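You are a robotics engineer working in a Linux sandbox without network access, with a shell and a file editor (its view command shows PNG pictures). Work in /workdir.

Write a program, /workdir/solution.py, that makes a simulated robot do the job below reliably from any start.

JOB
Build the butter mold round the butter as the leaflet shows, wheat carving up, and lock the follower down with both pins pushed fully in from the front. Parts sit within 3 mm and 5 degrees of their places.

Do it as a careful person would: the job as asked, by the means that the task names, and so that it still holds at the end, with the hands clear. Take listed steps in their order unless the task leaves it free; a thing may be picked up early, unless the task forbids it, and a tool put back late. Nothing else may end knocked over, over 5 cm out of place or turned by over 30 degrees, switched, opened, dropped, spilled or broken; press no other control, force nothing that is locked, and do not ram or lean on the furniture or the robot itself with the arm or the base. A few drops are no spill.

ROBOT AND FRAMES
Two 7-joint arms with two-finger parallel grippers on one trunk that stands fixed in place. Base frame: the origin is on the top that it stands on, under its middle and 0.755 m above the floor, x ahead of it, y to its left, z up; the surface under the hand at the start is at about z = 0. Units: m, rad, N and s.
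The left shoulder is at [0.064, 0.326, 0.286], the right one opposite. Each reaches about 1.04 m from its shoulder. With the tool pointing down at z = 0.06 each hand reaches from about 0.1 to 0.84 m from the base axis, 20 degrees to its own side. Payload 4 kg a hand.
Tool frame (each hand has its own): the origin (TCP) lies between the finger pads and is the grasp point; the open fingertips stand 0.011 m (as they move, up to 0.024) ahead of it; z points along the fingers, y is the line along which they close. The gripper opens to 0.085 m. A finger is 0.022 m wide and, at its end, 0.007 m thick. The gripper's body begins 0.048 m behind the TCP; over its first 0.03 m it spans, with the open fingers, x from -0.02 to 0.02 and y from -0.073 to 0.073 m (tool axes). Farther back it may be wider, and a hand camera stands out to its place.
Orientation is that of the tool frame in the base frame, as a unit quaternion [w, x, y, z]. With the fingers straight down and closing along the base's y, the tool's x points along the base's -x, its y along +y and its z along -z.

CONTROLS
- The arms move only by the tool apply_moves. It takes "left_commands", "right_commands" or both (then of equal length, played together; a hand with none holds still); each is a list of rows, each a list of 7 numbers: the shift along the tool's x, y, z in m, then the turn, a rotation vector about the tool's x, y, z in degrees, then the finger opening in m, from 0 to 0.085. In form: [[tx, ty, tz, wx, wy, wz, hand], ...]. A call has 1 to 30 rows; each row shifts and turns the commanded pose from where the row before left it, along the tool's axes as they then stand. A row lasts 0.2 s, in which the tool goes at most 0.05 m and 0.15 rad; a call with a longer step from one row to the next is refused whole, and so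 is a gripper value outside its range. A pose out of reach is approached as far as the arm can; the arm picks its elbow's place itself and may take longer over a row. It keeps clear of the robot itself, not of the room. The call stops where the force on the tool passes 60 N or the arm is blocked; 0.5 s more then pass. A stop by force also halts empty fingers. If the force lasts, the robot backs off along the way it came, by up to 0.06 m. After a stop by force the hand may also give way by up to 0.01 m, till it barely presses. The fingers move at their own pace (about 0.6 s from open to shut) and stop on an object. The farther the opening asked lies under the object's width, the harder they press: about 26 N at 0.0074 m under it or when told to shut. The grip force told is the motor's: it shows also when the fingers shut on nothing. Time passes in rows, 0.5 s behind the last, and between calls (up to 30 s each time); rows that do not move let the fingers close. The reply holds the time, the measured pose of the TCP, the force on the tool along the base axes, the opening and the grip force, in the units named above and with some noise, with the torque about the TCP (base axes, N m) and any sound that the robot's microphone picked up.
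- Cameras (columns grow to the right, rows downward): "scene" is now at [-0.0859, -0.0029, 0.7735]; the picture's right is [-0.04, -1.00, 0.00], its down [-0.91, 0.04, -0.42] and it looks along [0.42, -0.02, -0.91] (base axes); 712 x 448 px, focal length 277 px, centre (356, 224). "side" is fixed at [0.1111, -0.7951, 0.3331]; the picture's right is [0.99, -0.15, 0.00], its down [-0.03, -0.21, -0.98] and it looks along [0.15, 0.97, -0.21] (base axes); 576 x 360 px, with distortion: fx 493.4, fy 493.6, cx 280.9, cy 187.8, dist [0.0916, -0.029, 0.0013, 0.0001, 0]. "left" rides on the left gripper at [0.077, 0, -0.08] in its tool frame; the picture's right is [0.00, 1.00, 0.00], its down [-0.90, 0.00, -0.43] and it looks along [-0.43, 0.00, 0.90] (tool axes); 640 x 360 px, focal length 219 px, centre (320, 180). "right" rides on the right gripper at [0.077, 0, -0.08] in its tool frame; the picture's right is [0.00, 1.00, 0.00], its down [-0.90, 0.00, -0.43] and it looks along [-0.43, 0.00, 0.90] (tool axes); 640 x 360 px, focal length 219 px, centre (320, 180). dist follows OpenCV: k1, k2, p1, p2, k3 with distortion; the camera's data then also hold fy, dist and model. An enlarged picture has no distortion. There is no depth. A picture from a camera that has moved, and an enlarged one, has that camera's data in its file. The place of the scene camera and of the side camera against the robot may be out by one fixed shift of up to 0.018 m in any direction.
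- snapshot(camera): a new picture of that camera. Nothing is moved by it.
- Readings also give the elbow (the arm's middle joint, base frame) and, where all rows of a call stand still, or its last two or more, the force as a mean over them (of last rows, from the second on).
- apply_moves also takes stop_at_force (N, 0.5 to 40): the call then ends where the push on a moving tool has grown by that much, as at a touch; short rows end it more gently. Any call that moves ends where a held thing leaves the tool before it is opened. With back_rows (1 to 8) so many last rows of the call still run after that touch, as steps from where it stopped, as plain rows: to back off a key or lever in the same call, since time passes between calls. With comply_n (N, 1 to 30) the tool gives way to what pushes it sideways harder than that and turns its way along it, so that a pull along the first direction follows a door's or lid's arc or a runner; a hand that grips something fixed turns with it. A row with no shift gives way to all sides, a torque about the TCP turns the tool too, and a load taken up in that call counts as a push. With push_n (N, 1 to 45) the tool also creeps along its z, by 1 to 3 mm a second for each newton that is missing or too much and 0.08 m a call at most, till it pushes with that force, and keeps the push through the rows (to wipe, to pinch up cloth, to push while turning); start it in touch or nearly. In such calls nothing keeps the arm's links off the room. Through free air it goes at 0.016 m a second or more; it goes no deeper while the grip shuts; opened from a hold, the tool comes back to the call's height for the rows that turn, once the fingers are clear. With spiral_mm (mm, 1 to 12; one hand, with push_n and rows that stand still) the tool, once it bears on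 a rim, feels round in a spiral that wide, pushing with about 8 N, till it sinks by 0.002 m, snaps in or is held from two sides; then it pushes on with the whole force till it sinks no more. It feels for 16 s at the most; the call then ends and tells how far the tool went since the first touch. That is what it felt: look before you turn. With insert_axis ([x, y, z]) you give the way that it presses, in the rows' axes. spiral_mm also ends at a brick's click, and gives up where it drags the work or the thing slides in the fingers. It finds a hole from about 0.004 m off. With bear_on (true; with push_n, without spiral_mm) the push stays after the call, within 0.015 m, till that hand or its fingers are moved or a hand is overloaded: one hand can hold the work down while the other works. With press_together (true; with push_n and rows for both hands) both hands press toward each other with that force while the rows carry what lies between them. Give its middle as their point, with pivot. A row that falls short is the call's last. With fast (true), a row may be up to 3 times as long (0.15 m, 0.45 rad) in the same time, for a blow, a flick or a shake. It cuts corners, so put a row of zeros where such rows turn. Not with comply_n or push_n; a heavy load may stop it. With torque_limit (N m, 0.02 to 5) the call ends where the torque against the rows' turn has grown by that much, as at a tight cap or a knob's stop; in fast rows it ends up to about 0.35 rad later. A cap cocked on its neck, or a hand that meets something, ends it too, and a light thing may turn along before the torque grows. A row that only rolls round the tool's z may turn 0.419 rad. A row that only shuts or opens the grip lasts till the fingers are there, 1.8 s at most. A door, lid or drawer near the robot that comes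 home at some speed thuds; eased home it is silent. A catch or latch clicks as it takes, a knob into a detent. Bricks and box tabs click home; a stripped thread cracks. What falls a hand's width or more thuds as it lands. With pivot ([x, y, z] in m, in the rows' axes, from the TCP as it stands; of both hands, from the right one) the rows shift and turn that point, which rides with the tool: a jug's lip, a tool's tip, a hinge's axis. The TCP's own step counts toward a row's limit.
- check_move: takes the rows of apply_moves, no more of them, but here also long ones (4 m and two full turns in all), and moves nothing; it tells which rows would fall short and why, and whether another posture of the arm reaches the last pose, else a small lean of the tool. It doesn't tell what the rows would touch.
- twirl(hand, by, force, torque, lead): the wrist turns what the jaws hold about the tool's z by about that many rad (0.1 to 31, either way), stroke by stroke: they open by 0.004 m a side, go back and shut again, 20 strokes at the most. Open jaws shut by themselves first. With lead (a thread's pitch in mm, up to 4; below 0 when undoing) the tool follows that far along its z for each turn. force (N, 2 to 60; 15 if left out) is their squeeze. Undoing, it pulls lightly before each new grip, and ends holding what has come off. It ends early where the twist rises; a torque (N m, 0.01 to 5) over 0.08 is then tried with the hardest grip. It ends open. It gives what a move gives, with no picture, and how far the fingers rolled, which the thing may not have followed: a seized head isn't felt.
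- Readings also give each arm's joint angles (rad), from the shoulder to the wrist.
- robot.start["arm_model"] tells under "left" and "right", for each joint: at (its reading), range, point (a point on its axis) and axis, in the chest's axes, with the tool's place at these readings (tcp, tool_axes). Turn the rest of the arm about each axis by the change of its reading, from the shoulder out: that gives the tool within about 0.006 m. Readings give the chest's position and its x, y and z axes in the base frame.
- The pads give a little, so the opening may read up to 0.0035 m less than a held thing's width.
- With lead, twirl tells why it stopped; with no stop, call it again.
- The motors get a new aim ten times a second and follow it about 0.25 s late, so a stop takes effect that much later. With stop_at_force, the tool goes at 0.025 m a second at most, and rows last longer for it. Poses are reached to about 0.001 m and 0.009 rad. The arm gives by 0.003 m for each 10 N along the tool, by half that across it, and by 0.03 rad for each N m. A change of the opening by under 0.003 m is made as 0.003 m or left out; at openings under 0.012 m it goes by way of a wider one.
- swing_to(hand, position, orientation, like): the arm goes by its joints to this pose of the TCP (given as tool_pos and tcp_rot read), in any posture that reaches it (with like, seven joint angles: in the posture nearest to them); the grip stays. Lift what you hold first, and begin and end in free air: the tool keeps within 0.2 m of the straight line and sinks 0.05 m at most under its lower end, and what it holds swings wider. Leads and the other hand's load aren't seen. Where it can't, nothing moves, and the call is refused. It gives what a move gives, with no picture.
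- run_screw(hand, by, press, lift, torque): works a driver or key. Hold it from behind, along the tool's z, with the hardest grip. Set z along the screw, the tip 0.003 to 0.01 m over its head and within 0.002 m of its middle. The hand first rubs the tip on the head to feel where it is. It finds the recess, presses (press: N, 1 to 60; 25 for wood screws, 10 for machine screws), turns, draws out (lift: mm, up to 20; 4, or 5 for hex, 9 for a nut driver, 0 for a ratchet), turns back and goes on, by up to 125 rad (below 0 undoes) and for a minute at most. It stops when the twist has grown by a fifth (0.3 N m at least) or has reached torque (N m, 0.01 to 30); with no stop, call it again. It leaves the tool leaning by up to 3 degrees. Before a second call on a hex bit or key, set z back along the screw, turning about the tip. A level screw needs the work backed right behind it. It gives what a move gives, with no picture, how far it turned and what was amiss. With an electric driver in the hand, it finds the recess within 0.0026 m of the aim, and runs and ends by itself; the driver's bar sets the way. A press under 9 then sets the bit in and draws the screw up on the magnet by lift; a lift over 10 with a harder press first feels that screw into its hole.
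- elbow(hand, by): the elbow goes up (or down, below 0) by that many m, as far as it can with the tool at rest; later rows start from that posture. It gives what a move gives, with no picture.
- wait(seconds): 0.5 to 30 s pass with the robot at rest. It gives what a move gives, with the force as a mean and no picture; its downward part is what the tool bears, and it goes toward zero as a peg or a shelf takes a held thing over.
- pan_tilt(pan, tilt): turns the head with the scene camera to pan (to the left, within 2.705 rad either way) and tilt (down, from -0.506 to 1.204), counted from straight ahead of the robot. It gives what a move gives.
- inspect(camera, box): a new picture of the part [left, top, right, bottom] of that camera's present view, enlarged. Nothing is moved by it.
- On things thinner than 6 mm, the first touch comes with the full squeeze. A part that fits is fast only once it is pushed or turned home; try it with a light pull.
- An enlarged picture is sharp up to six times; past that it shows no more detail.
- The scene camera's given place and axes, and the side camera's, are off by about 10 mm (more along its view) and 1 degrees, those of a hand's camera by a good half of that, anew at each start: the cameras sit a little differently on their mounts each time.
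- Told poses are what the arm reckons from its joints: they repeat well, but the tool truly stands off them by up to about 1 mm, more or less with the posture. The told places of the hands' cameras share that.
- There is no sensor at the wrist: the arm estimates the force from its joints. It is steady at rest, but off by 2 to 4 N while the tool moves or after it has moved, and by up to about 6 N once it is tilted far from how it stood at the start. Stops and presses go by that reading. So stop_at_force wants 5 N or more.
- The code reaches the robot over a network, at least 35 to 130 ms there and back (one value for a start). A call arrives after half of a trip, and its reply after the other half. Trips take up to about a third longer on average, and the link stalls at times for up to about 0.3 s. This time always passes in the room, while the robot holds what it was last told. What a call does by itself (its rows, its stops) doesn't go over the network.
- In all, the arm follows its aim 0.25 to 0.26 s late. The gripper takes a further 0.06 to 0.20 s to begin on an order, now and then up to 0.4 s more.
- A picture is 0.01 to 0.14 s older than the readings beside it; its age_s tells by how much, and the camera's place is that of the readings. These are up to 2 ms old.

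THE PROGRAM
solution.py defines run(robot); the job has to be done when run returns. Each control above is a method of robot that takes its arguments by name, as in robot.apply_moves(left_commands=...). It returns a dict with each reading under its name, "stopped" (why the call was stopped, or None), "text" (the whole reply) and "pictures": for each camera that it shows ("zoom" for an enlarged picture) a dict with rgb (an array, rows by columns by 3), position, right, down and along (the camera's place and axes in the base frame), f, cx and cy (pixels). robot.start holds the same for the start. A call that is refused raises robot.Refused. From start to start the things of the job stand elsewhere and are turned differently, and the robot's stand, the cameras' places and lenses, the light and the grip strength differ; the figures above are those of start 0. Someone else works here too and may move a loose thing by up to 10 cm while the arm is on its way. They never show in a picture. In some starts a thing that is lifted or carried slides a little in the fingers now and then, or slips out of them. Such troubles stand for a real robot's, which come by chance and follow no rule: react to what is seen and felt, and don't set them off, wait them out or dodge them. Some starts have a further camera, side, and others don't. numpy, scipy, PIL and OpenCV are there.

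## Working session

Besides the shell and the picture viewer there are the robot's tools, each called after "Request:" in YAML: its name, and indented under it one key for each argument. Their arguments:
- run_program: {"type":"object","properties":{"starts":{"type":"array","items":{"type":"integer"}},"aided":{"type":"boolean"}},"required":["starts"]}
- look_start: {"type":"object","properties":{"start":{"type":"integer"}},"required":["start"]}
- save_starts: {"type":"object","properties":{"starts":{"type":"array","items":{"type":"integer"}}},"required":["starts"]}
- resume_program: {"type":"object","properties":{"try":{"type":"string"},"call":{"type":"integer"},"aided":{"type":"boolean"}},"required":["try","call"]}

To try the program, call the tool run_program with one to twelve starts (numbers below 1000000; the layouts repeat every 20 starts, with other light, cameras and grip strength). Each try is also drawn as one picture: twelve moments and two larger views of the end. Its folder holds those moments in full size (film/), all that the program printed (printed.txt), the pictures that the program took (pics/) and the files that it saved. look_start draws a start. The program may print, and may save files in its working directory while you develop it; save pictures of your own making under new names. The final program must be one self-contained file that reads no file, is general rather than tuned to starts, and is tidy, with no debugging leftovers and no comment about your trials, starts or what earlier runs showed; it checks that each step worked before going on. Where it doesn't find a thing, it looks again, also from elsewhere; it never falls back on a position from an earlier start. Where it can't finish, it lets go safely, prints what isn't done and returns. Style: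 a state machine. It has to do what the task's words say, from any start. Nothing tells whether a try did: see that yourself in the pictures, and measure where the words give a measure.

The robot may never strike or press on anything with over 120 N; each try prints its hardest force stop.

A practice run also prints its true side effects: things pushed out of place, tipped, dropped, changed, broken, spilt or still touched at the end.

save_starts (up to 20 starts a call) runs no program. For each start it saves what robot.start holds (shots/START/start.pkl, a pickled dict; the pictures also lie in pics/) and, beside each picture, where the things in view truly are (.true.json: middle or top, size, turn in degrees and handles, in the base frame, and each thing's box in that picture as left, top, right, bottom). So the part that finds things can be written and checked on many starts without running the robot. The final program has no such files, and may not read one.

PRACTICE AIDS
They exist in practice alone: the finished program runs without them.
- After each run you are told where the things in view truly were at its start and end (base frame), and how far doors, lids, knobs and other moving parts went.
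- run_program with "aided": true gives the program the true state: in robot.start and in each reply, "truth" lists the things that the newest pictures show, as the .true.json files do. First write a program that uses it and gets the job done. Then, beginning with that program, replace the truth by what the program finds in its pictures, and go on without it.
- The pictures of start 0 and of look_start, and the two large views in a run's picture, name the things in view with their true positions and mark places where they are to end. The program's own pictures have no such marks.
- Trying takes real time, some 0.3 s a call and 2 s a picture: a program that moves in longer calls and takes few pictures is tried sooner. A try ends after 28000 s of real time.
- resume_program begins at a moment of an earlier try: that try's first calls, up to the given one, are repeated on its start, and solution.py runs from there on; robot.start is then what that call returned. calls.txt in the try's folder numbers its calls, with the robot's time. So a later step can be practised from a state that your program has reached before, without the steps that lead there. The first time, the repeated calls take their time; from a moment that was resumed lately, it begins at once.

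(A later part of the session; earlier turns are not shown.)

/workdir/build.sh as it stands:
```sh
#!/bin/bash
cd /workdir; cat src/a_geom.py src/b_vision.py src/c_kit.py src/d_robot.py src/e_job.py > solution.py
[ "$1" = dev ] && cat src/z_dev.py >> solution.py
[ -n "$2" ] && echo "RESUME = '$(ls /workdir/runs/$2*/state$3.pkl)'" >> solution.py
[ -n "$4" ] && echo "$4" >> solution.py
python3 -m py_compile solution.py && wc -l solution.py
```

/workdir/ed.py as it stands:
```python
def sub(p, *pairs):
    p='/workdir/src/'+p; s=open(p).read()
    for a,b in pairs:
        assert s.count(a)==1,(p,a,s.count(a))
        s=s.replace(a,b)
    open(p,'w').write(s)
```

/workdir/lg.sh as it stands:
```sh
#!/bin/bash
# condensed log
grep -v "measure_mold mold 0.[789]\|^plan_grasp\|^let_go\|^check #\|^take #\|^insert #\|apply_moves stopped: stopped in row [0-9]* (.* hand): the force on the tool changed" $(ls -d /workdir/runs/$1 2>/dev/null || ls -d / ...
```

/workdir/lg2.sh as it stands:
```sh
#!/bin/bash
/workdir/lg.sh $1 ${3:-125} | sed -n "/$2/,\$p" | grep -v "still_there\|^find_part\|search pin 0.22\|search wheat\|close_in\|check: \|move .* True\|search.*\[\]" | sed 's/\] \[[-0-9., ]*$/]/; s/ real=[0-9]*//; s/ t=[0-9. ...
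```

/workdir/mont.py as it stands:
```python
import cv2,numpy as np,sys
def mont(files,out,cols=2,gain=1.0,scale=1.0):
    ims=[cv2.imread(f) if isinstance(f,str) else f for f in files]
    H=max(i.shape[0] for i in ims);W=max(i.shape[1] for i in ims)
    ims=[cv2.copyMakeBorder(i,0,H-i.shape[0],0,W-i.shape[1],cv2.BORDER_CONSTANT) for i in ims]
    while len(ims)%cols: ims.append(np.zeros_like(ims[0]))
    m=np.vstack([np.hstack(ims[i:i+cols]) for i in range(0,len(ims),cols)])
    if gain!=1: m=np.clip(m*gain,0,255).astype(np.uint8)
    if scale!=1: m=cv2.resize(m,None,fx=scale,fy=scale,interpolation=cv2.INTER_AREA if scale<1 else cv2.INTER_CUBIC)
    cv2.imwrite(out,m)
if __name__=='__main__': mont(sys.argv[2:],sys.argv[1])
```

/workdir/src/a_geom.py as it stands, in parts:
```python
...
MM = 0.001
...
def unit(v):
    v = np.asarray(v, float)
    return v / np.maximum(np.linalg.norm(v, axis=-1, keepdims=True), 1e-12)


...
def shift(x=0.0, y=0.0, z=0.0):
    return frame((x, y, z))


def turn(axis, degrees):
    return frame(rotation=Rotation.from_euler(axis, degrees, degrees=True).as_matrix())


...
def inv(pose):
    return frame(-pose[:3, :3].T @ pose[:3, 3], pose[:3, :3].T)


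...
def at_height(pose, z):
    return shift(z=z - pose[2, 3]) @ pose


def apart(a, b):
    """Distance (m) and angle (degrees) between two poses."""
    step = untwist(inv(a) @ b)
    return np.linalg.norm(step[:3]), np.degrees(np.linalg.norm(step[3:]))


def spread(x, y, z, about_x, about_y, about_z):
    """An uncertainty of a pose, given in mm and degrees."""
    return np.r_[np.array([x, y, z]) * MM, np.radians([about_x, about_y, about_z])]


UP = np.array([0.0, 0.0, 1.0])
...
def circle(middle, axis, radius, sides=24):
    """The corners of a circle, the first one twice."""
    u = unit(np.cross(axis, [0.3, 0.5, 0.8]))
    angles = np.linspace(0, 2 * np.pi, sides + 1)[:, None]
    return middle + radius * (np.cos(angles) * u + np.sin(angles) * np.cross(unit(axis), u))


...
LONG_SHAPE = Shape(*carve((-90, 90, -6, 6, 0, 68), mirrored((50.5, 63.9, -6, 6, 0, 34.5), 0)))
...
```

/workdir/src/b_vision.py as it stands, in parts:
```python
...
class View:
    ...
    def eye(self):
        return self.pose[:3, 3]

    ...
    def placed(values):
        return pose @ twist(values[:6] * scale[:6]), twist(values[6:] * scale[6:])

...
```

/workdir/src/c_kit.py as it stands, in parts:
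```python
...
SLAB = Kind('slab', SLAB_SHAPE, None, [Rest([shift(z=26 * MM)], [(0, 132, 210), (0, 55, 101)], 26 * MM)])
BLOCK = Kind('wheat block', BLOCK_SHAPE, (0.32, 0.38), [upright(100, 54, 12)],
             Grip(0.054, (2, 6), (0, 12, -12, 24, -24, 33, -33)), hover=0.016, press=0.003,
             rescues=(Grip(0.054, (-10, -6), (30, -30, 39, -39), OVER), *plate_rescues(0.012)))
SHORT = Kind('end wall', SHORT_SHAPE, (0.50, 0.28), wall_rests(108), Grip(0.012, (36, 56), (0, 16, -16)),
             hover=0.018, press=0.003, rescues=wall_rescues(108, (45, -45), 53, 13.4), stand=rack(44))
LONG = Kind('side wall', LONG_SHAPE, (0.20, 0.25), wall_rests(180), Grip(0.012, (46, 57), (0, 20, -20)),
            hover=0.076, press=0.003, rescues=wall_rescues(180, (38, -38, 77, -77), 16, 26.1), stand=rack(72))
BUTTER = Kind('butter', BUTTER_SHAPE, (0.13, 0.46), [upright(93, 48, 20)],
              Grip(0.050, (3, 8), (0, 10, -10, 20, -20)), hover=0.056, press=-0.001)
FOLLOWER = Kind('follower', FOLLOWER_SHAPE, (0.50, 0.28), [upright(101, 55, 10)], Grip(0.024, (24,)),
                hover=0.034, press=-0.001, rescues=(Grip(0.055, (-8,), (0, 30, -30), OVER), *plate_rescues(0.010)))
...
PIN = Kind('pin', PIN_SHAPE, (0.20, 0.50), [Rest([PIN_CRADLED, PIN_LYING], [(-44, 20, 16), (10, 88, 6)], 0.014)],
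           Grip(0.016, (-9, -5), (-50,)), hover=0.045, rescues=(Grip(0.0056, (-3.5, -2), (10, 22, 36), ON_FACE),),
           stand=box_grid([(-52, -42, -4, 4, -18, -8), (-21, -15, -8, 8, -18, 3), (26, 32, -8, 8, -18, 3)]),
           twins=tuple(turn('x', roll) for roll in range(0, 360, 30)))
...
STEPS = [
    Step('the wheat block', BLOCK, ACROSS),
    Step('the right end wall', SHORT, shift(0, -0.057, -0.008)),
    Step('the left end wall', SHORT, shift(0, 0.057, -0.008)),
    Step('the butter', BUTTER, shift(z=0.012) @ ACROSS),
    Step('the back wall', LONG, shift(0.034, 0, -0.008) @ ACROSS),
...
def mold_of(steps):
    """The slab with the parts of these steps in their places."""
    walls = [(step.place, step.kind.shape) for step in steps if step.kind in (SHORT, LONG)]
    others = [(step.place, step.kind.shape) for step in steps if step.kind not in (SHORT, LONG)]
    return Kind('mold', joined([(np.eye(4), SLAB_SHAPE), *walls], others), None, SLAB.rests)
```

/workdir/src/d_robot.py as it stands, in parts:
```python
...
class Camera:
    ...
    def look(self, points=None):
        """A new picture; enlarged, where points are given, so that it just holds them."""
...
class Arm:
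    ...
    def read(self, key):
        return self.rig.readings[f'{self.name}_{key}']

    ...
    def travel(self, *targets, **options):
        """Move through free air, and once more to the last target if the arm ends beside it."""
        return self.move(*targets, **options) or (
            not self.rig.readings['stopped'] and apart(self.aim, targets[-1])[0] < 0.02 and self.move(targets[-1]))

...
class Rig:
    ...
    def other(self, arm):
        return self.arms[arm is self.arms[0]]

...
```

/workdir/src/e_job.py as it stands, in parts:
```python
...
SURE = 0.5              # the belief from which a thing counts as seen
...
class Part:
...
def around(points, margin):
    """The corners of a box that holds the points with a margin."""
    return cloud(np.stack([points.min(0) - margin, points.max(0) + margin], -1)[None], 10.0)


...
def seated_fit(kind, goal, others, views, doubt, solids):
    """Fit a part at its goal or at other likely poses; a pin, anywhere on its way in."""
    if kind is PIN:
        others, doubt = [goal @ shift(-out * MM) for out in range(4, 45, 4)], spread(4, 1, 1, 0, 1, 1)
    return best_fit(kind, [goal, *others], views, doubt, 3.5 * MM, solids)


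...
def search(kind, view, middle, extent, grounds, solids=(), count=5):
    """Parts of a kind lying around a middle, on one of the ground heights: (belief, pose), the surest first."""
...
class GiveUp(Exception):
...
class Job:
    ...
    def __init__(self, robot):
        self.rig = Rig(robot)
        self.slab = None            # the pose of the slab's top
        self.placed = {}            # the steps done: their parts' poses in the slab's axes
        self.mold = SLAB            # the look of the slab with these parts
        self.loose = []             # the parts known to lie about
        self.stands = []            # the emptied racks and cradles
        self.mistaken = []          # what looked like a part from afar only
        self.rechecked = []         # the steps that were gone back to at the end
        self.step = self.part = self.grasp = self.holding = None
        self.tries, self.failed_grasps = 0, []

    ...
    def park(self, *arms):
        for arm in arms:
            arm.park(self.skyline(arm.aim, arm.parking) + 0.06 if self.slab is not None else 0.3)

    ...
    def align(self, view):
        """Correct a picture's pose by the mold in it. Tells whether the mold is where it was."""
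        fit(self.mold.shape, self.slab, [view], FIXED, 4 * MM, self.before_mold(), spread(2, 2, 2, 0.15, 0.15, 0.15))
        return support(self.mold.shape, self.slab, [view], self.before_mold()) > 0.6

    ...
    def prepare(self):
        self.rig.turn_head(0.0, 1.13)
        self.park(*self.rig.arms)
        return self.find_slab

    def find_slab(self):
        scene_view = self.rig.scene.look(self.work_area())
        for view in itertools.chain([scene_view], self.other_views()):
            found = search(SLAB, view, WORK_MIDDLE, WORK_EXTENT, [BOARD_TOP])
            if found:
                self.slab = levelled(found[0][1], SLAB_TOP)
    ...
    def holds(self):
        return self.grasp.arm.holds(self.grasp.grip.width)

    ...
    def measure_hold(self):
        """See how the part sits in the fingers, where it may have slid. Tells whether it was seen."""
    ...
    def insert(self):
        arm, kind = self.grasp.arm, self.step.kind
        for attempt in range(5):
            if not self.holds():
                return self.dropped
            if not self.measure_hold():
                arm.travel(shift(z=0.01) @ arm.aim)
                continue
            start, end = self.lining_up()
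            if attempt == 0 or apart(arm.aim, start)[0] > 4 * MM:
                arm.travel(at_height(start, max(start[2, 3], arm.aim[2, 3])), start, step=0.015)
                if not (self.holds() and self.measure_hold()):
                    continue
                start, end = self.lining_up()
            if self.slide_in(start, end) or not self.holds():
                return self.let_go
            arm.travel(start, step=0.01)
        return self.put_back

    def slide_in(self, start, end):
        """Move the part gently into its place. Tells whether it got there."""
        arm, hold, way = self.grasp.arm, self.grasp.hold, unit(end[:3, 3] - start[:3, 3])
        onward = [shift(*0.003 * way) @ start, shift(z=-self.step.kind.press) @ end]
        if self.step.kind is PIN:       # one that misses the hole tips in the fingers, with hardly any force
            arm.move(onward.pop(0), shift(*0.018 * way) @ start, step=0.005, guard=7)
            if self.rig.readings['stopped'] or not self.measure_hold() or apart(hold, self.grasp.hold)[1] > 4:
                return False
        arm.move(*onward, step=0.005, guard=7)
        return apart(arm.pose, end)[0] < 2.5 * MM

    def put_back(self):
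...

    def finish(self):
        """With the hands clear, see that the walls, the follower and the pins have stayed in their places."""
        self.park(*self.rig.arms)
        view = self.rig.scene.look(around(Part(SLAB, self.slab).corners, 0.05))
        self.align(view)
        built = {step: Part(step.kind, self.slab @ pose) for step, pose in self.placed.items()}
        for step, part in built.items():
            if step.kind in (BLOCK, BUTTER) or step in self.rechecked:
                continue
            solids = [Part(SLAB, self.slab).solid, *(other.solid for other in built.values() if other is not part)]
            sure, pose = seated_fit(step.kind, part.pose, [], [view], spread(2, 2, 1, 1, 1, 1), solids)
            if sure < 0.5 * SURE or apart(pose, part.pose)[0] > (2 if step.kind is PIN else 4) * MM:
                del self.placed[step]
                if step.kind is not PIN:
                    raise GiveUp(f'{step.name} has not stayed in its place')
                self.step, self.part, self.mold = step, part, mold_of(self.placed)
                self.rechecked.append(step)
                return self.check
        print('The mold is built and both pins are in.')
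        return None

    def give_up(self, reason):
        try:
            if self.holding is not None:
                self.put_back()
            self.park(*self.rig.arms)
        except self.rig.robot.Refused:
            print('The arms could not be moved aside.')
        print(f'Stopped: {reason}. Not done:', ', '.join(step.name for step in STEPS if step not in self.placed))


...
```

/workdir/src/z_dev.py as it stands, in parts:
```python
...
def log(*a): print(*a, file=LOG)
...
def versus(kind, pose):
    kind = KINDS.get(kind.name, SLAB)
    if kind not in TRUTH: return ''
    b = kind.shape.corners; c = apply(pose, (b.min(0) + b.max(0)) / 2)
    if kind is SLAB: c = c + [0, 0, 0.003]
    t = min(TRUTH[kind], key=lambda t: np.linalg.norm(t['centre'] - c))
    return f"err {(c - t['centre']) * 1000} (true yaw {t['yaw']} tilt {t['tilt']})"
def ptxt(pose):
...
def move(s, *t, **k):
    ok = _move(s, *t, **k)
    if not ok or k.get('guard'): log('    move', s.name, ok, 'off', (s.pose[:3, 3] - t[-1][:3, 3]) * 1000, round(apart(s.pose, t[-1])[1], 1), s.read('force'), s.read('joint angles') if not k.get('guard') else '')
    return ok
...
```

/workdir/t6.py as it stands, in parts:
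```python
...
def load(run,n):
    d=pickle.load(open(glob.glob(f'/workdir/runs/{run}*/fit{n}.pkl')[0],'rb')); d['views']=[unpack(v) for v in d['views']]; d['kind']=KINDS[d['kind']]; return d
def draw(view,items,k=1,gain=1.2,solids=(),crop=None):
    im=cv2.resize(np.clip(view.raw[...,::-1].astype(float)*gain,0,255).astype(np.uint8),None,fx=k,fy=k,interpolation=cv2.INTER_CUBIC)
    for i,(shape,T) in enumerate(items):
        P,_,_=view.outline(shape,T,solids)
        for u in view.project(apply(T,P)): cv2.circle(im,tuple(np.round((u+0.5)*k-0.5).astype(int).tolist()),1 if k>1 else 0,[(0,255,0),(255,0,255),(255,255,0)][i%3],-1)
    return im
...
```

```bash
cd /workdir; ./lg.sh 046_start327 150 | sed -n '/the butter/,$p' | grep -v "still_there\|close_in\|check: \|search" | sed 's/ real=[0-9]*//' | head -48
```

```text
find_part #115 t=231.3 the butter 
approach #120 t=240.4 ('left', 10, 0, 0, 0) 
 [30] approach butter 0.98 [388.7 -4.1 10.8] [90.1 0. 0.] err [0.7 0.9 -1.2] ( -90.0 tilt 0)
 [31] approach butter 0.87 [0.86, 0.9] [389.3 -4.7 12.1] [90.1 0. 0.] err [1.3 0.3 0.1] ( -90.0 tilt 0)
 move left True off [0.2 0.3 -0.] 0.3 [-0.6, -0.3, 2.2] 
 [32] take butter 0.94 [389.7 -4.5 11.8] [90.1 -0.3 -0.2] err [1.6 0.5 -0.2] ( -90.0 tilt 0)
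 pinch 54.1>54.2:0.0 50.7>51.5:0.6 53.3>54.2:0.0 49.9>50.3:0.6 52.8>53.4:0.1 49.4>49.9:1.1 49.4>49.9:0.7 52.5>52.6:0.1 49.1>49.1:1.0 49.1>49.1:0.8 52.
carry #155 t=288.2 (0.0491, 1.3)
 [34] measure_hold butter 0.92 [0.87, 0.98] [268. -69.4 135.8] [89.9 -0.8 0.2] err [2. 0.4 -0.2] ( -90.0 tilt 1)
 [36] measure_hold butter 0.93 [0.9, 0.97] [266.5 -69.8 105.6] [89.8 -0.6 0.1] err [1.5 0. 0.6] ( -90.0 tilt 1)
 move left True off [0.2 0.3 0.1] 0.3 [-0.6, 0.6, 1.2] 
 [38] check butter 0.97 [0.95, 0.99] [266.2 -70. 50.6] [90.4 1. 0.] err [1.2 0.2 0.6] ( -90.0 tilt 0)
find_part #171 t=303.9 the back wall 
approach #176 t=313.9 ('right', 0, 0, 0, 1) 
 [39] approach side wall 0.87 [330.5 -284.3 12.8] [90.1 0. 0.] err [0.5 0.7 0.8] ( -90.0 tilt 0)
 [40] approach side wall 0.91 [0.92, 0.99] [330.7 -284.4 13.5] [90.1 0. 0.] err [0.7 0.6 1.5] ( -90.0 tilt 0)
 move right True off [0.3 0.2 0.] 0.1 [-0.1, -0.5, 2.7] 
 [41] take side wall 1.00 [330.6 -284.7 13.5] [90.1 -0.1 -0.] err [0.6 0.3 1.5] ( -90.0 tilt 0)
carry #183 t=329.7 (0.0121, 37.8)
 [43] measure_hold side wall 0.86 [0.62, 0.9] [300.8 -71.7 135.6] [-90. 0.4 -0.1] err [-0.1 -0.9 0.6] ( -90.0 tilt 1)
 [45] measure_hold side wall 0.87 [0.6, 0.92] [300.1 -69.6 106.9] [-89.9 0.4 -0.3] err [0.3 -0.9 0.9] ( -90.0 tilt 1)
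 move right False off [-0.2 -1.3 8.9] 0.3 [-0.7, -3.3, 0.8] 
 [47] measure_hold side wall 0.91 [0.94, 0.9] [300.6 -65.7 108.2] [-89.8 1.5 -0.3] err [0.7 0.4 1.2] ( -90.0 tilt 1)
 [48] measure_hold side wall 0.91 [0.94, 0.9] [300.6 -65.9 108.3] [-89.8 1.4 -0.3] err [0.7 0.3 1.3] ( -90.0 tilt 1)
 move right False off [0.7 1. 43.9] 0.3 [-1.3, 0.3, 0.6] 
 [50] measure_hold side wall 0.91 [0.89, 0.92] [299.6 -69.5 106.2] [-89.8 -0.8 -0.] err [0.6 1. 1.2] ( -90.0 tilt 1)
 move right False off [0.1 1. 43.3] 0.2 [-0.2, 0.9, -0.6] 
 [52] measure_hold side wall 0.90 [0.9, 0.9] [299.5 -72.2 106.6] [-89.8 -2.1 0.1] err [0.4 1.1 0.6] ( -90.0 tilt 2)
 move right False off [0.3 -0.4 44.4] 0.3 [-0.2, 0.7, 1.2] 
 [54] measure_hold side wall 0.90 [0.91, 0.9] [299. -70.6 105.2] [-90.4 -1.3 -0.3] err [0.1 0.2 0.2] ( -90.0 tilt 1)
 move right False off [0.2 0.5 43.3] 0.4 [-2.3, 0.2, 1.3] 
put_back #210 t=365.9 
 move right False off [0.4 -0.6 4.9] 0.2 [-0.3, -0.5, 0.4] 
survey #213 t=372.6 
 free_fit took 14
 [55] survey side wall 0.86 [0.93, 0.83, 0.88, 0.89] [331.7 -287.4 13.] [-89.8 0. 0.1] err [0.7 0.6 1.] ( -90.0 tilt 0)
find_part #229 t=402.0 the back wall 
approach #232 t=417.4 ('right', 0, 0, 0, 0) 
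 [56] approach side wall 0.87 [331.3 -287.9 12.6] [-89.8 0. 0.] err [0.3 0.1 0.6] ( -90.0 tilt 0)
 [57] approach side wall 0.91 [0.92, 0.98] [331.4 -287.9 13.] [-89.9 0. 0.] err [0.4 0.1 1.] ( -90.0 tilt 0)
 move right True off [0.7 0.1 -0.1] 0.1 [-0.8, 0.0, 2.4] 
 [58] take side wall 0.99 [331.2 -287.6 13.2] [-89.8 0.2 0.] err [0.2 0.3 1.2] ( -90.0 tilt 0)
carry #239 t=438.7 (0.0121, 38.0)
 [60] measure_hold side wall 0.91 [0.93, 0.9] [299.1 -70. 135.8] [-89.9 -0.1 -0.2] err [0.2 0.1 0.8] ( -90.0 tilt 0)
 [62] measure_hold side wall 0.90 [0.92, 0.89] [299.9 -70. 106.1] [-89.8 0.4 0.1] err [0.8 0.7 1.1] ( -90.0 tilt 0)
 move right False off [1. 1. 42.6] 0.3 [-0.2, 2.2, 0.4] 
 [64] measure_hold side wall 0.96 [298.2 -70.8 106.1] [-89.9 -0.7 -0.3] err [0.3 0.7 1.1] ( -90.0 tilt 2)
 move right False off [0.4 1. 54.2] 0.3 [-0.4, -0.4, 1.1] 
```

```bash
cd /workdir && ./lg.sh 046_start348 150 | grep -v "still_there\|close_in\|check: \|search" | sed 's/ real=[0-9]*//' | grep -B32 -A3 "^put_back" | head -50
```

```text
 [50] measure_hold butter 0.95 [0.96, 0.94] [265.4 32.3 106.1] [90.1 -0.3 0.4] err [0.4 2.2 0.1] ( -90.0 tilt 1)
 move left True off [0.5 -0.4 0.2] 0.4 [1.1, 0.1, -1.4] 
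 [52] check butter 0.97 [0.96, 0.97] [265.6 31.3 51.] [90. 1.6 0.2] err [0.7 1.6 1.] ( -90.0 tilt 0)
find_part #306 t=472.3 the back wall 
approach #311 t=482.8 ('left', 0, 0, 0, 0) 
 [53] approach side wall 0.87 [330.7 -182.6 12.8] [89.8 0. 0.] err [0.7 2.4 0.8] ( -90.0 tilt 0)
 [54] approach side wall 0.84 [0.89, 0.87] [330.5 -182.6 13.1] [89.9 0. 0.] err [0.5 2.4 1.1] ( -90.0 tilt 0)
 move left True off [0.1 -0. -0.1] 0.1 [0.1, -0.5, 0.5] 
 [55] take side wall 0.99 [330.6 -183.1 13.3] [89.9 0. 0.] err [0.6 1.9 1.3] ( -90.0 tilt 0)
carry #318 t=498.1 (0.012, 27.3)
 [57] measure_hold side wall 0.90 [0.97, 0.89] [299.4 30.4 136.5] [89.8 -0.3 0.4] err [0.7 0.2 1.5] ( -90.0 tilt 0)
 [59] measure_hold side wall 0.89 [0.96, 0.88] [298.7 32.9 106.1] [89.8 -0.4 -0.1] err [0.6 0.7 1.1] ( -90.0 tilt 0)
 move left False off [0.1 -0.2 4.6] 0.3 [1.1, 1.5, 0.5] 
 [61] check side wall 0.92 [0.87, 0.93] [299.4 33.1 30.7] [89.9 -0.3 0.2] err [0.6 1.9 0.7] ( -90.0 tilt 0)
find_part #334 t=515.3 the front wall 
approach #339 t=526.3 ('right', 0, 0, 0, 1) 
 [62] approach side wall 0.86 [394.3 -184.4 12.5] [90. 0. 0.] err [-0.7 0.6 0.5] ( -90.0 tilt 0)
 [63] approach side wall 0.87 [0.9, 0.92] [394.6 -184.4 13.6] [90. 0. 0.] err [-0.4 0.6 1.6] ( -90.0 tilt 0)
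 move right True off [0.2 -0.1 0.3] 0.2 [-0.1, -0.3, -0.7] 
 [64] take side wall 0.99 [394.5 -184.4 13.5] [90. 0. -0.] err [-0.5 0.6 1.5] ( -90.0 tilt 0)
carry #346 t=541.4 (0.012, 27.8)
 [66] measure_hold side wall 0.90 [0.89, 0.89] [231.6 33.3 135.3] [-90.1 0.6 0.1] err [-0.5 0.9 0.3] ( -90.0 tilt 1)
 [68] measure_hold side wall 0.92 [0.93, 0.91] [231.3 31. 107.3] [-90.1 0.1 -0.4] err [-0.4 0.9 1.3] ( -90.0 tilt 0)
 move right False off [-0. -1.5 7.1] 0.3 [0.4, -2.9, -3.1] 
 [70] measure_hold side wall 0.91 [0.88, 0.92] [230.2 33.2 107.7] [-90.1 2.2 -0.5] err [-0.5 0.9 0.7] ( -90.0 tilt 2)
 move right False off [-0.2 -1.1 7.4] 0.3 [2.0, -2.6, 1.3] 
 [72] measure_hold side wall 0.93 [0.94, 0.92] [230.8 33.1 107.1] [-90.1 1.7 -0.] err [-0.2 1.1 1.1] ( -90.0 tilt 2)
 move right False off [-0.1 0.1 9.5] 0.5 [0.4, -1.8, -0.7] 
 [74] measure_hold side wall 0.92 [0.95, 0.91] [229.9 32.3 106.7] [-90.1 0.9 -0.] err [-1. 0.7 0.7] ( -90.0 tilt 1)
 move right False off [-0.1 -0.6 8.5] 0.2 [0.8, -3.5, -0.9] 
 [76] measure_hold side wall 0.92 [0.95, 0.91] [230.6 33.1 107.2] [-90. 1. -0.1] err [-0.4 0.5 0.2] ( -90.0 tilt 1)
 move right False off [-0.1 0.2 9.2] 0.6 [1.6, -4.0, -1.9] 
put_back #373 t=584.1 
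 move right False off [0.8 1.4 0.7] 0.4 [0.8, -0.6, -0.9] 
survey #376 t=591.0 
 free_fit took 14
```

```bash
cd /workdir && f() { sed 's/(true yaw/(/; s/  */ /g; s/\[ /[/g; s/ \]/]/g; s/ real=[0-9]*//' | cut -c1-130; }; sed -n '/carry #183/,/\[50\]/p' runs/046_start327/log.txt | grep -v stopped | f; echo; sed -n '/carry #346/,/put_back/p' runs/046_start348/log.txt | grep -v stopped | f; sed -n '/put_back/,/the follower/p' runs/046_start348/log.txt | grep "measure_\|move\|approach #" | f; python3 -c "
from t6 import *
ims=[]
for run,n in (('046_start327',45),('046_start327',48),('046_start348',70)):
    d=load(run,n); ims.append(np.hstack([draw(v,[(LONG_SHAPE,d['pose'])],1,solids=d['solids']) for v in d['views']]))
cv2.imwrite('v/a.png',np.vstack(ims))"
```

```text
carry #183 t=329.7 (0.0121, 37.8)
insert #187 t=336.7 (0.0121, 37.9)
 [42] measure_mold mold 0.89 [265.6 -69.3 38.3] [0.2 0.1 0.2] err [0.6 0.7 0.3] ( -90.0 tilt 0)
 [43] measure_hold side wall 0.86 [0.62, 0.9] [300.8 -71.7 135.6] [-90. 0.4 -0.1] err [-0.1 -0.9 0.6] ( -90.0 tilt 1)
 [44] measure_mold mold 0.88 [265.6 -69.5 38.4] [0.2 0.1 0.2] err [0.6 0.5 0.4] ( -90.0 tilt 0)
 [45] measure_hold side wall 0.87 [0.6, 0.92] [300.1 -69.6 106.9] [-89.9 0.4 -0.3] err [0.3 -0.9 0.9] ( -90.0 tilt 1)
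 move right False off [-0.2 -1.3 8.9] 0.3 [-0.7, -3.3, 0.8] 
 [46] measure_mold mold 0.77 [265.7 -69.3 38.3] [0.1 0.1 0.2] err [0.6 0.7 0.3] ( -90.0 tilt 0)
 [47] measure_hold side wall 0.91 [0.94, 0.9] [300.6 -65.7 108.2] [-89.8 1.5 -0.3] err [0.7 0.4 1.2] ( -90.0 tilt 1)
 [48] measure_hold side wall 0.91 [0.94, 0.9] [300.6 -65.9 108.3] [-89.8 1.4 -0.3] err [0.7 0.3 1.3] ( -90.0 tilt 1)
 move right False off [0.7 1. 43.9] 0.3 [-1.3, 0.3, 0.6] 
 [49] measure_mold mold 0.78 [265.6 -69.4 38.1] [0.1 0.1 0.2] err [0.6 0.7 0.1] ( -90.0 tilt 0)
 [50] measure_hold side wall 0.91 [0.89, 0.92] [299.6 -69.5 106.2] [-89.8 -0.8 -0.] err [0.6 1. 1.2] ( -90.0 tilt 1)

carry #346 t=541.4 (0.012, 27.8)
insert #350 t=547.9 (0.012, 27.6)
 [65] measure_mold mold 0.84 [264.8 31.1 38.3] [0. 0.2 0.2] err [-0.3 1.1 0.3] ( -90.0 tilt 0)
 [66] measure_hold side wall 0.90 [0.89, 0.89] [231.6 33.3 135.3] [-90.1 0.6 0.1] err [-0.5 0.9 0.3] ( -90.0 tilt 1)
 [67] measure_mold mold 0.91 [264.7 31.2 38.7] [-0. 0.2 0.2] err [-0.3 1.2 0.7] ( -90.0 tilt 0)
 [68] measure_hold side wall 0.92 [0.93, 0.91] [231.3 31. 107.3] [-90.1 0.1 -0.4] err [-0.4 0.9 1.3] ( -90.0 tilt 0)
 move right False off [-0. -1.5 7.1] 0.3 [0.4, -2.9, -3.1] 
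 [69] measure_mold mold 0.92 [264.6 31.3 38.6] [-0. 0.2 0.2] err [-0.4 1.3 0.6] ( -90.0 tilt 0)
 [70] measure_hold side wall 0.91 [0.88, 0.92] [230.2 33.2 107.7] [-90.1 2.2 -0.5] err [-0.5 0.9 0.7] ( -90.0 tilt 2)
 move right False off [-0.2 -1.1 7.4] 0.3 [2.0, -2.6, 1.3] 
 [71] measure_mold mold 0.91 [264.5 31.1 38.5] [-0. 0.2 0.1] err [-0.5 1.2 0.5] ( -90.0 tilt 0)
 [72] measure_hold side wall 0.93 [0.94, 0.92] [230.8 33.1 107.1] [-90.1 1.7 -0.] err [-0.2 1.1 1.1] ( -90.0 tilt 2)
 move right False off [-0.1 0.1 9.5] 0.5 [0.4, -1.8, -0.7] 
 [73] measure_mold mold 0.92 [264.4 31.3 38.5] [-0. 0.2 0.1] err [-0.6 1.4 0.5] ( -90.0 tilt 0)
 [74] measure_hold side wall 0.92 [0.95, 0.91] [229.9 32.3 106.7] [-90.1 0.9 -0.] err [-1. 0.7 0.7] ( -90.0 tilt 1)
 move right False off [-0.1 -0.6 8.5] 0.2 [0.8, -3.5, -0.9] 
 [75] measure_mold mold 0.91 [264.5 31.3 38.5] [-0. 0.2 0.] err [-0.5 1.3 0.5] ( -90.0 tilt 0)
 [76] measure_hold side wall 0.92 [0.95, 0.91] [230.6 33.1 107.2] [-90. 1. -0.1] err [-0.4 0.5 0.2] ( -90.0 tilt 1)
 move right False off [-0.1 0.2 9.2] 0.6 [1.6, -4.0, -1.9] 
put_back #373 t=584.1 
 #375 apply_moves stopped: stopped in row 9 (right hand): the force on the tool changed by as much as was asked; the comma
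 move right False off [0.8 1.4 0.7] 0.4 [0.8, -0.6, -0.9] 
approach #396 t=641.8 ('right', 0, 0, 0, 0) 
 move right True off [0.5 -0.2 0.2] 0.2 [0.5, -0.3, -1.0] 
 [81] measure_mold mold 0.86 [264.3 31.6 38.6] [0. 0.2 0.] err [-0.8 1.6 0.6] ( -90.0 tilt 0)
 [82] measure_hold side wall 0.91 [0.95, 0.9] [229.9 31.2 135.7] [-89.9 -0.1 -0.1] err [-1. 1.3 1.7] ( -90.0 tilt 0)
 [83] measure_mold mold 0.92 [264.6 31.2 38.8] [-0. 0.2 0.] err [-0.4 1.2 0.8] ( -90.0 tilt 0)
 [84] measure_hold side wall 0.93 [0.96, 0.92] [230.5 30.5 106.5] [-89.8 -0.1 -0.2] err [-0.4 0.5 1.5] ( -90.0 tilt 0)
 #413 apply_moves stopped: stopped in row 18 (right hand): the force on the tool changed by as much as was asked; the comm
 move right False off [-0.1 -1.1 6.7] 0.1 [0.7, -1.4, -2.1] 
 [85] measure_mold mold 0.91 [264.3 31.2 38.5] [-0.1 0.2 0.] err [-0.7 1.2 0.5] ( -90.0 tilt 0)
 [86] measure_hold side wall 0.91 [0.95, 0.89] [230.3 33.1 107.1] [-90.2 2.1 -0.2] err [-0.6 0.9 1.1] ( -90.0 tilt 2)
 #417 apply_moves stopped: stopped in row 18 (right hand): the force on the tool changed by as much as was asked; the comm
 move right False off [0.2 0.2 2.7] 0.2 [0.5, -2.1, -0.7] 
 [87] measure_mold mold 0.90 [264.5 31.2 38.3] [0. 0.2 0.] err [-0.6 1.2 0.3] ( -90.0 tilt 0)
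```

View /workdir/v/a.png

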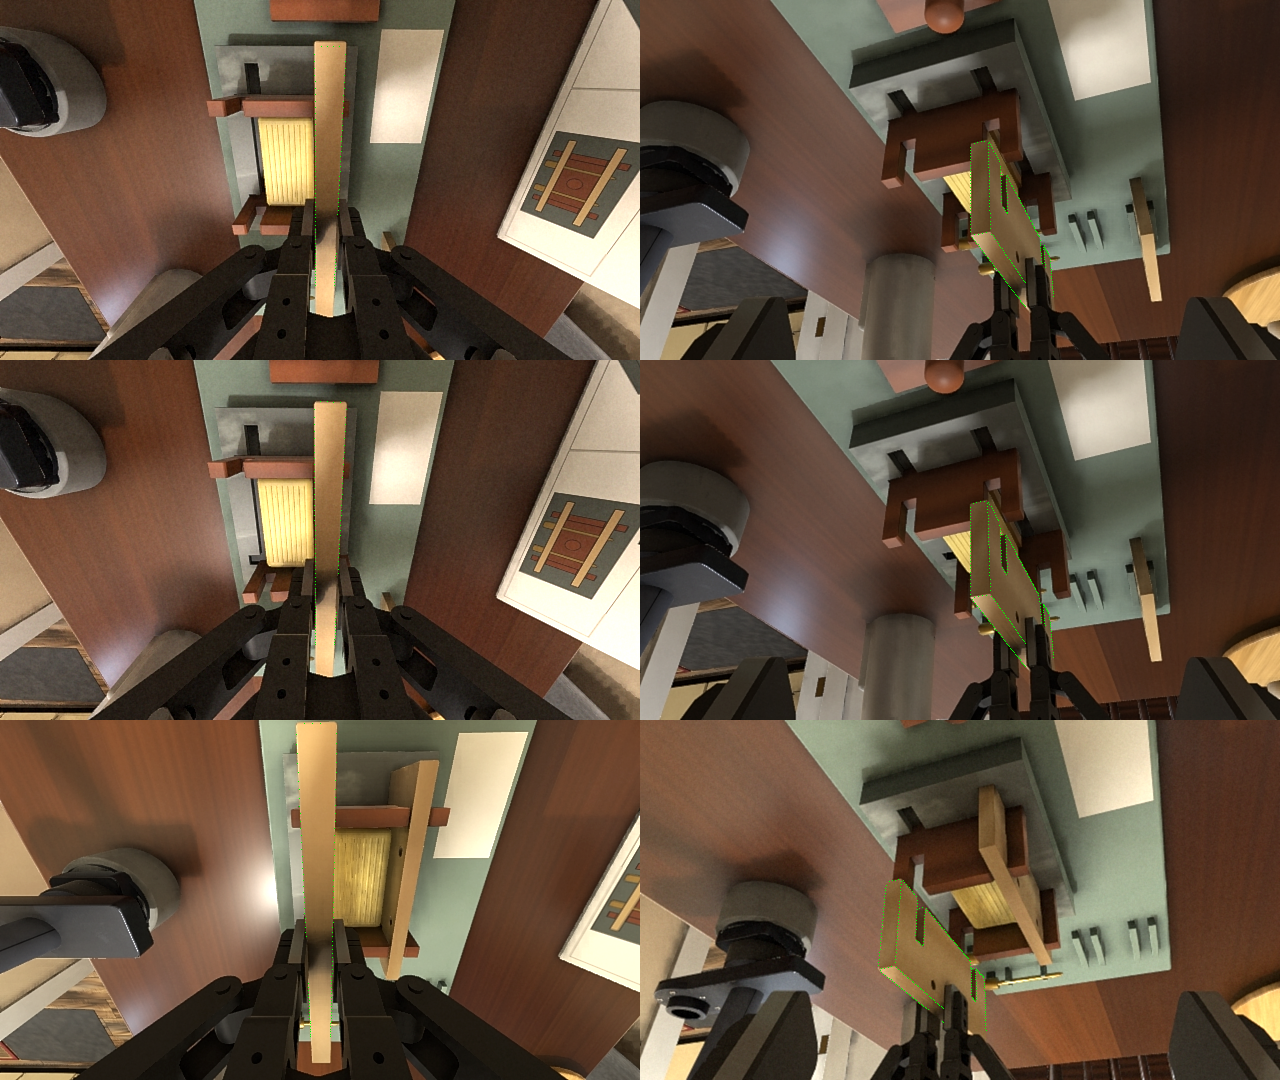

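```bash
cd /workdir && cat > t39.py <<'E'
import re,glob,numpy as np,collections
np.set_printoptions(precision=2,suppress=True,linewidth=200)
rows=[]
for run in sorted(glob.glob('runs/0[234][0-9]_*')):
    if int(run[5:8])<25: continue
    try: L=open(run+'/log.txt').readlines()
    except: continue
    step='';n=0;mold=hold=None;ins=False
    for l in L:
        if l.startswith('find_part'): step=l.split('real=')[1].split(None,1)[1].strip()[4:18]
        if l.startswith('insert'): n=0;ins=True;hold=None
        if l.startswith(('let_go','put_back','dropped')): ins=False
        m=re.search(r'measure_mold mold ([01]\.\d\d).*err \[(.*?)\]',l)
        if m: mold=np.array(m[2].split(),float)
        m=re.search(r'\[(\d+)\] measure_hold \w+ wall ([01]\.\d\d) (\[.*?\])? ?\[.*?\] \[(.*?)\] err \[(.*?)\]',l)
        if m: hold=np.array(m[5].split(),float); sure=m[3]; no=int(m[1])
        m=re.match(r'\s+move (\w+) (\w+) off \[(.*?)\] [\d.]+ (\[.*?\]) *$',l)
        if m and ins and hold is not None and 'wall' in step:
            off=np.array(m[3].split(),float); rows.append((run[5:],step,m[1],n,off,hold-mold,sure,no)); n+=1
if __name__=='__main__':
  G=collections.defaultdict(list)
  for r in rows:
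    if r[3]==0: G[r[1],r[2]].append(r)
  for k,R in sorted(G.items()):
    E=np.array([r[5] for r in R]); bad=[r for r in R if r[4][2]>5.5]
    print(k,len(R),'rel err',E.mean(0),'sd',E.std(0),'first fails',[(r[0][:3]+'_'+r[0][9:],round(float(r[4][2])),round(float(r[5][1]),1)) for r in bad])
E
python3 t39.py
```

```text
('back wall', 'left') 18 rel err [ 1.31 11.85  0.79] sd [ 3.86 33.69  0.64] first fails [('025_40', 11, -1.8), ('043_17', 79, -0.1), ('044_125', 6, 0.5), ('046_327', 20, 106.2), ('046_327', 43, 108.0)]
('back wall', 'right') 25 rel err [0.73 8.56 0.73] sd [ 3.   29.14  0.62] first fails [('031_14', 35, 0.5), ('043_17', 80, 0.6), ('046_327', 9, -1.4), ('046_327', 43, 0.2), ('046_327', 43, -0.4), ('046_327', 53, -0.1), ('046_327', 46, -0.8), ('046_327', 32, -0.3), ('046_327', 44, 106.2), ('046_327', 41, 108.5)]
('front wall', 'left') 4 rel err [-0.42  0.62 -0.38] sd [0.23 0.38 0.23] first fails [('025_35', 9, 0.4)]
('front wall', 'right') 22 rel err [-0.17 -0.15  0.35] sd [0.38 0.34 0.39] first fails [('031_5', 38, 0.4), ('031_9', 10, -0.6), ('046_348', 7, -0.3), ('046_348', 7, -0.7), ('046_392', 6, -0.4)]
('left end wall', 'left') 26 rel err [-0.12  0.35 -0.26] sd [0.37 0.33 0.37] first fails [('046_459', 8, 0.9)]
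('left end wall', 'right') 6 rel err [0.17 0.2  0.33] sd [0.3  0.21 0.53] first fails []
('right end wall', 'left') 21 rel err [0.26 0.18 0.34] sd [0.32 0.27 0.4 ] first fails [('044_143', 9, 0.3)]
('right end wall', 'right') 11 rel err [ 0.44 -0.11  0.43] sd [0.44 0.4  0.4 ] first fails []
```

```bash
cd /workdir && cat > e8.py <<'E'
from ed import sub
sub('e_job.py',
('''            if self.slide_in(start, end) or not self.holds():
''','''            if (self.slide_in if kind is PIN else self.lower)(start, end) or not self.holds():
'''),
('''    def slide_in(self, start, end):
        """Move the part gently into its place. Tells whether it got there."""
        arm, hold, way = self.grasp.arm, self.grasp.hold, unit(end[:3, 3] - start[:3, 3])
        onward = [shift(*0.003 * way) @ start, shift(z=-self.step.kind.press) @ end]
        if self.step.kind is PIN:       # one that misses the hole tips in the fingers, with hardly any force
            arm.move(onward.pop(0), shift(*0.018 * way) @ start, step=0.005, guard=7)
            if self.rig.readings['stopped'] or not self.measure_hold() or apart(hold, self.grasp.hold)[1] > 4:
                return False
        arm.move(*onward, step=0.005, guard=7)
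        return apart(arm.pose, end)[0] < 2.5 * MM
''','''    def lower(self, start, end):
        """Lower the part gently, feeling round for the opening where it meets a rim. Tells whether it got there."""
        arm, kind = self.grasp.arm, self.step.kind
        seat = shift(z=-kind.press) @ end
        arm.move(shift(z=-0.003) @ start, seat, step=0.002, guard=7)
        for radius in (1.5, 2.0, 2.5) if kind in (SHORT, LONG, FOLLOWER) else ():
            if apart(arm.pose, end)[0] < 2 * MM or not self.holds():
                break
            bearing = at_height(end, arm.pose[2, 3] - 2 * MM)
            around_it = [shift(*point) @ bearing for point in circle(np.zeros(3), UP, radius * MM, 10)]
            arm.move(bearing, *around_it, *around_it[1:], bearing, guard=16)
            arm.move(seat, step=0.002, guard=7)
        return apart(arm.pose, end)[0] < 2.5 * MM

    def slide_in(self, start, end):
        """Slide the pin in. One that misses the hole tips in the fingers with hardly any force, so look on the way."""
        arm, hold, way = self.grasp.arm, self.grasp.hold, unit(end[:3, 3] - start[:3, 3])
        arm.move(shift(*0.003 * way) @ start, shift(*0.018 * way) @ start, step=0.002, guard=7)
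        if self.rig.readings['stopped'] or not self.measure_hold() or apart(hold, self.grasp.hold)[1] > 4:
            return False
        arm.move(end, step=0.005, guard=7)
        return apart(arm.pose, end)[0] < 2.5 * MM
'''),
('''        self.park(*self.rig.arms)
        self.part, kind = None, self.step.kind
''','''        self.park(*self.rig.arms)
        self.part, kind = None, self.step.kind
        later = {step.kind for step in STEPS[STEPS.index(self.step):] if step in self.placed}
        if later & {LONG, PIN} - {kind}:
            raise GiveUp(f'{self.step.name} has not stayed in its place, and other parts lock it')
        if self.tries and self.back_to_displaced():
            return self.check
'''),
)
s=open('src/e_job.py').read()
a=s.index("    def finish(self):"); b=s.index("    def give_up(self")
s=s[:a]+'''    def finish(self):
        self.park(*self.rig.arms)
        if self.back_to_displaced():
            return self.check
        print('The mold is built and both pins are in.')
        return None

    def back_to_displaced(self):
        """With the hands clear, look at the walls, follower and pins; go back to the step of one that has moved."""
        view = self.rig.scene.look(around(Part(SLAB, self.slab).corners, 0.05))
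        self.align(view)
        built = {step: Part(step.kind, self.slab @ pose) for step, pose in self.placed.items()}
        for step, part in built.items():
            if step.kind in (BLOCK, BUTTER) or self.rechecked.count(step) > 1:
                continue
            solids = [Part(SLAB, self.slab).solid, *(other.solid for other in built.values() if other is not part)]
            sure, pose = seated_fit(step.kind, part.pose, [], [view], spread(2, 2, 1, 1, 1, 1), solids)
            if sure < SURE or apart(pose, part.pose)[0] > 2.5 * MM:
                del self.placed[step]
                self.step, self.part, self.tries, self.mold = step, part, 0, mold_of(self.placed)
                self.rechecked.append(step)
                return True
        return False

'''+s[b:]
s=s.replace("# the steps that were gone back to at the end","# the steps that were gone back to")
open('src/e_job.py','w').write(s)
E
python3 e8.py; grep -h "\] finish " runs/04[456]_*/log.txt | awk '{k=$3; s=($4 ~ /wall/)?$5:$4; print k, s}' | sort -k1,1 -k2,2n | awk '{a[$1]=a[$1]" "$2} END{for(k in a) print k, substr(a[k],1,60)}'
cat > h7.py <<'E'
def HOOK(job, spy):
    lower = job.lower
    def low(start, end):
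        d = MISS[STEPS.index(job.step)].pop(0) if MISS.get(STEPS.index(job.step)) else None
        off = np.eye(4)
        if d:
            c = shift(*end[:3, 3]); off = shift(d[0] * MM, d[1] * MM) @ c @ turn('z', d[2]) @ inv(c)
            log('SABOTAGE miss', d); job.grasp.arm.travel(off @ start)
        ok = lower(off @ start, off @ end); log('lower', ok); return ok
    job.lower = low
E
ls runs/046_start348 runs/046_start327 | grep "state\|:" | tr '\n' ' '; ./build.sh dev 046_start327 171 "UNTIL=7; MISS={5:[(0,1.5,0)],6:[(1.2,1.2,0)]}
$(cat h7.py)"
```

```text
side  0.88 0.89 0.91 0.92 0.92 0.93 0.93 0.93 0.94 0.95 0.95 0.95
end  0.80 0.81 0.81 0.82 0.82 0.83 0.84 0.84 0.85 0.85 0.85 0.85
pin  0.52 0.53 0.53 0.53 0.54 0.55 0.58 0.58 0.58 0.58 0.60 0.61
follower  0.61 0.69 0.69 0.70 0.70 0.71 0.71 0.71 0.71 0.72 0.72 0.72
runs/046_start327: state115.pkl state171.pkl state34.pkl state59.pkl state87.pkl runs/046_start348: state116.pkl state306.pkl state334.pkl state34.pkl state423.pkl state451.pkl state494.pkl state536.pkl state60.pkl state88.pkl 1913 solution.py
```

Request:
resume_program:
  try: "046_start327"
  call: 171
  aided: true

```text
start 327: the program ran to its end; ended at 628 s after 166 calls; force stops 0; side effects: none; picture: runs/047_start327/film.png
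truly, at the start (base frame, m): carved wheat block middle [0.225, 0.18, 0.018], turned -90.0 degrees; short end wall middle [0.355, 0.215, 0.046], turned 0.0 degrees; long side wall middle [0.33, -0.285, 0.046], turned -90.0 degrees; locking pin middle [0.236, -0.24, 0.03], turned -90.0 degrees; short end wall middle [0.355, 0.15, 0.046], turned 0.0 degrees; long side wall middle [0.395, -0.285, 0.046], turned -90.0 degrees; locking pin middle [0.236, -0.315, 0.03], turned -90.0 degrees; worked butter middle [0.388, -0.005, 0.023], turned -90.0 degrees; follower middle [0.3, 0.085, 0.039], turned 0.0 degrees; dinner candle middle [0.648, 0.319, 0.238], turned 73.0 degrees; leaflet middle [0.665, 0.0, 0.133], turned -90.0 degrees; candlestick middle [0.648, 0.318, 0.07], turned -111.0 degrees; butter making board middle [0.3, -0.07, 0.017], turned -90.0 degrees; soapstone slab middle [0.265, -0.07, 0.028], turned -90.0 degrees; dinner candle middle [0.661, 0.495, 0.238], turned 91.0 degrees
truly, at the end (base frame, m): carved wheat block middle [0.266, -0.069, 0.044], turned -90.0 degrees; short end wall middle [0.265, -0.012, 0.064], turned 0.0 degrees; long side wall middle [0.299, -0.069, 0.064], turned -90.0 degrees; locking pin middle [0.236, -0.24, 0.03], turned -90.0 degrees; short end wall middle [0.265, -0.126, 0.064], turned 0.0 degrees; long side wall middle [0.232, -0.069, 0.064], turned -90.0 degrees; locking pin middle [0.236, -0.315, 0.03], turned -90.0 degrees; worked butter middle [0.267, -0.069, 0.061], turned -90.0 degrees; follower middle [0.266, -0.069, 0.099], turned 90.0 degrees; soapstone slab middle [0.266, -0.069, 0.028], turned -90.0 degrees; butter making board middle [0.3, -0.07, 0.017], turned -90.0 degrees; dinner candle middle [0.648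, 0.319, 0.238], turned 73.0 degrees; leaflet middle [0.665, 0.0, 0.133], turned -90.0 degrees; candlestick middle [0.648, 0.318, 0.07], turned -111.0 degrees
truly, parts that move: serving turntable turns from 0 (shut) to 360 (open) degrees: -0 at the start, -0 to -0 on the way, -0 at the end
{'find_part': 4, 'approach': 4, 'carry': 5, 'dropped': 0, 'put_back': 0, 'push_pin': 0, 'hand_over': 1, 'survey': 1} 543
```

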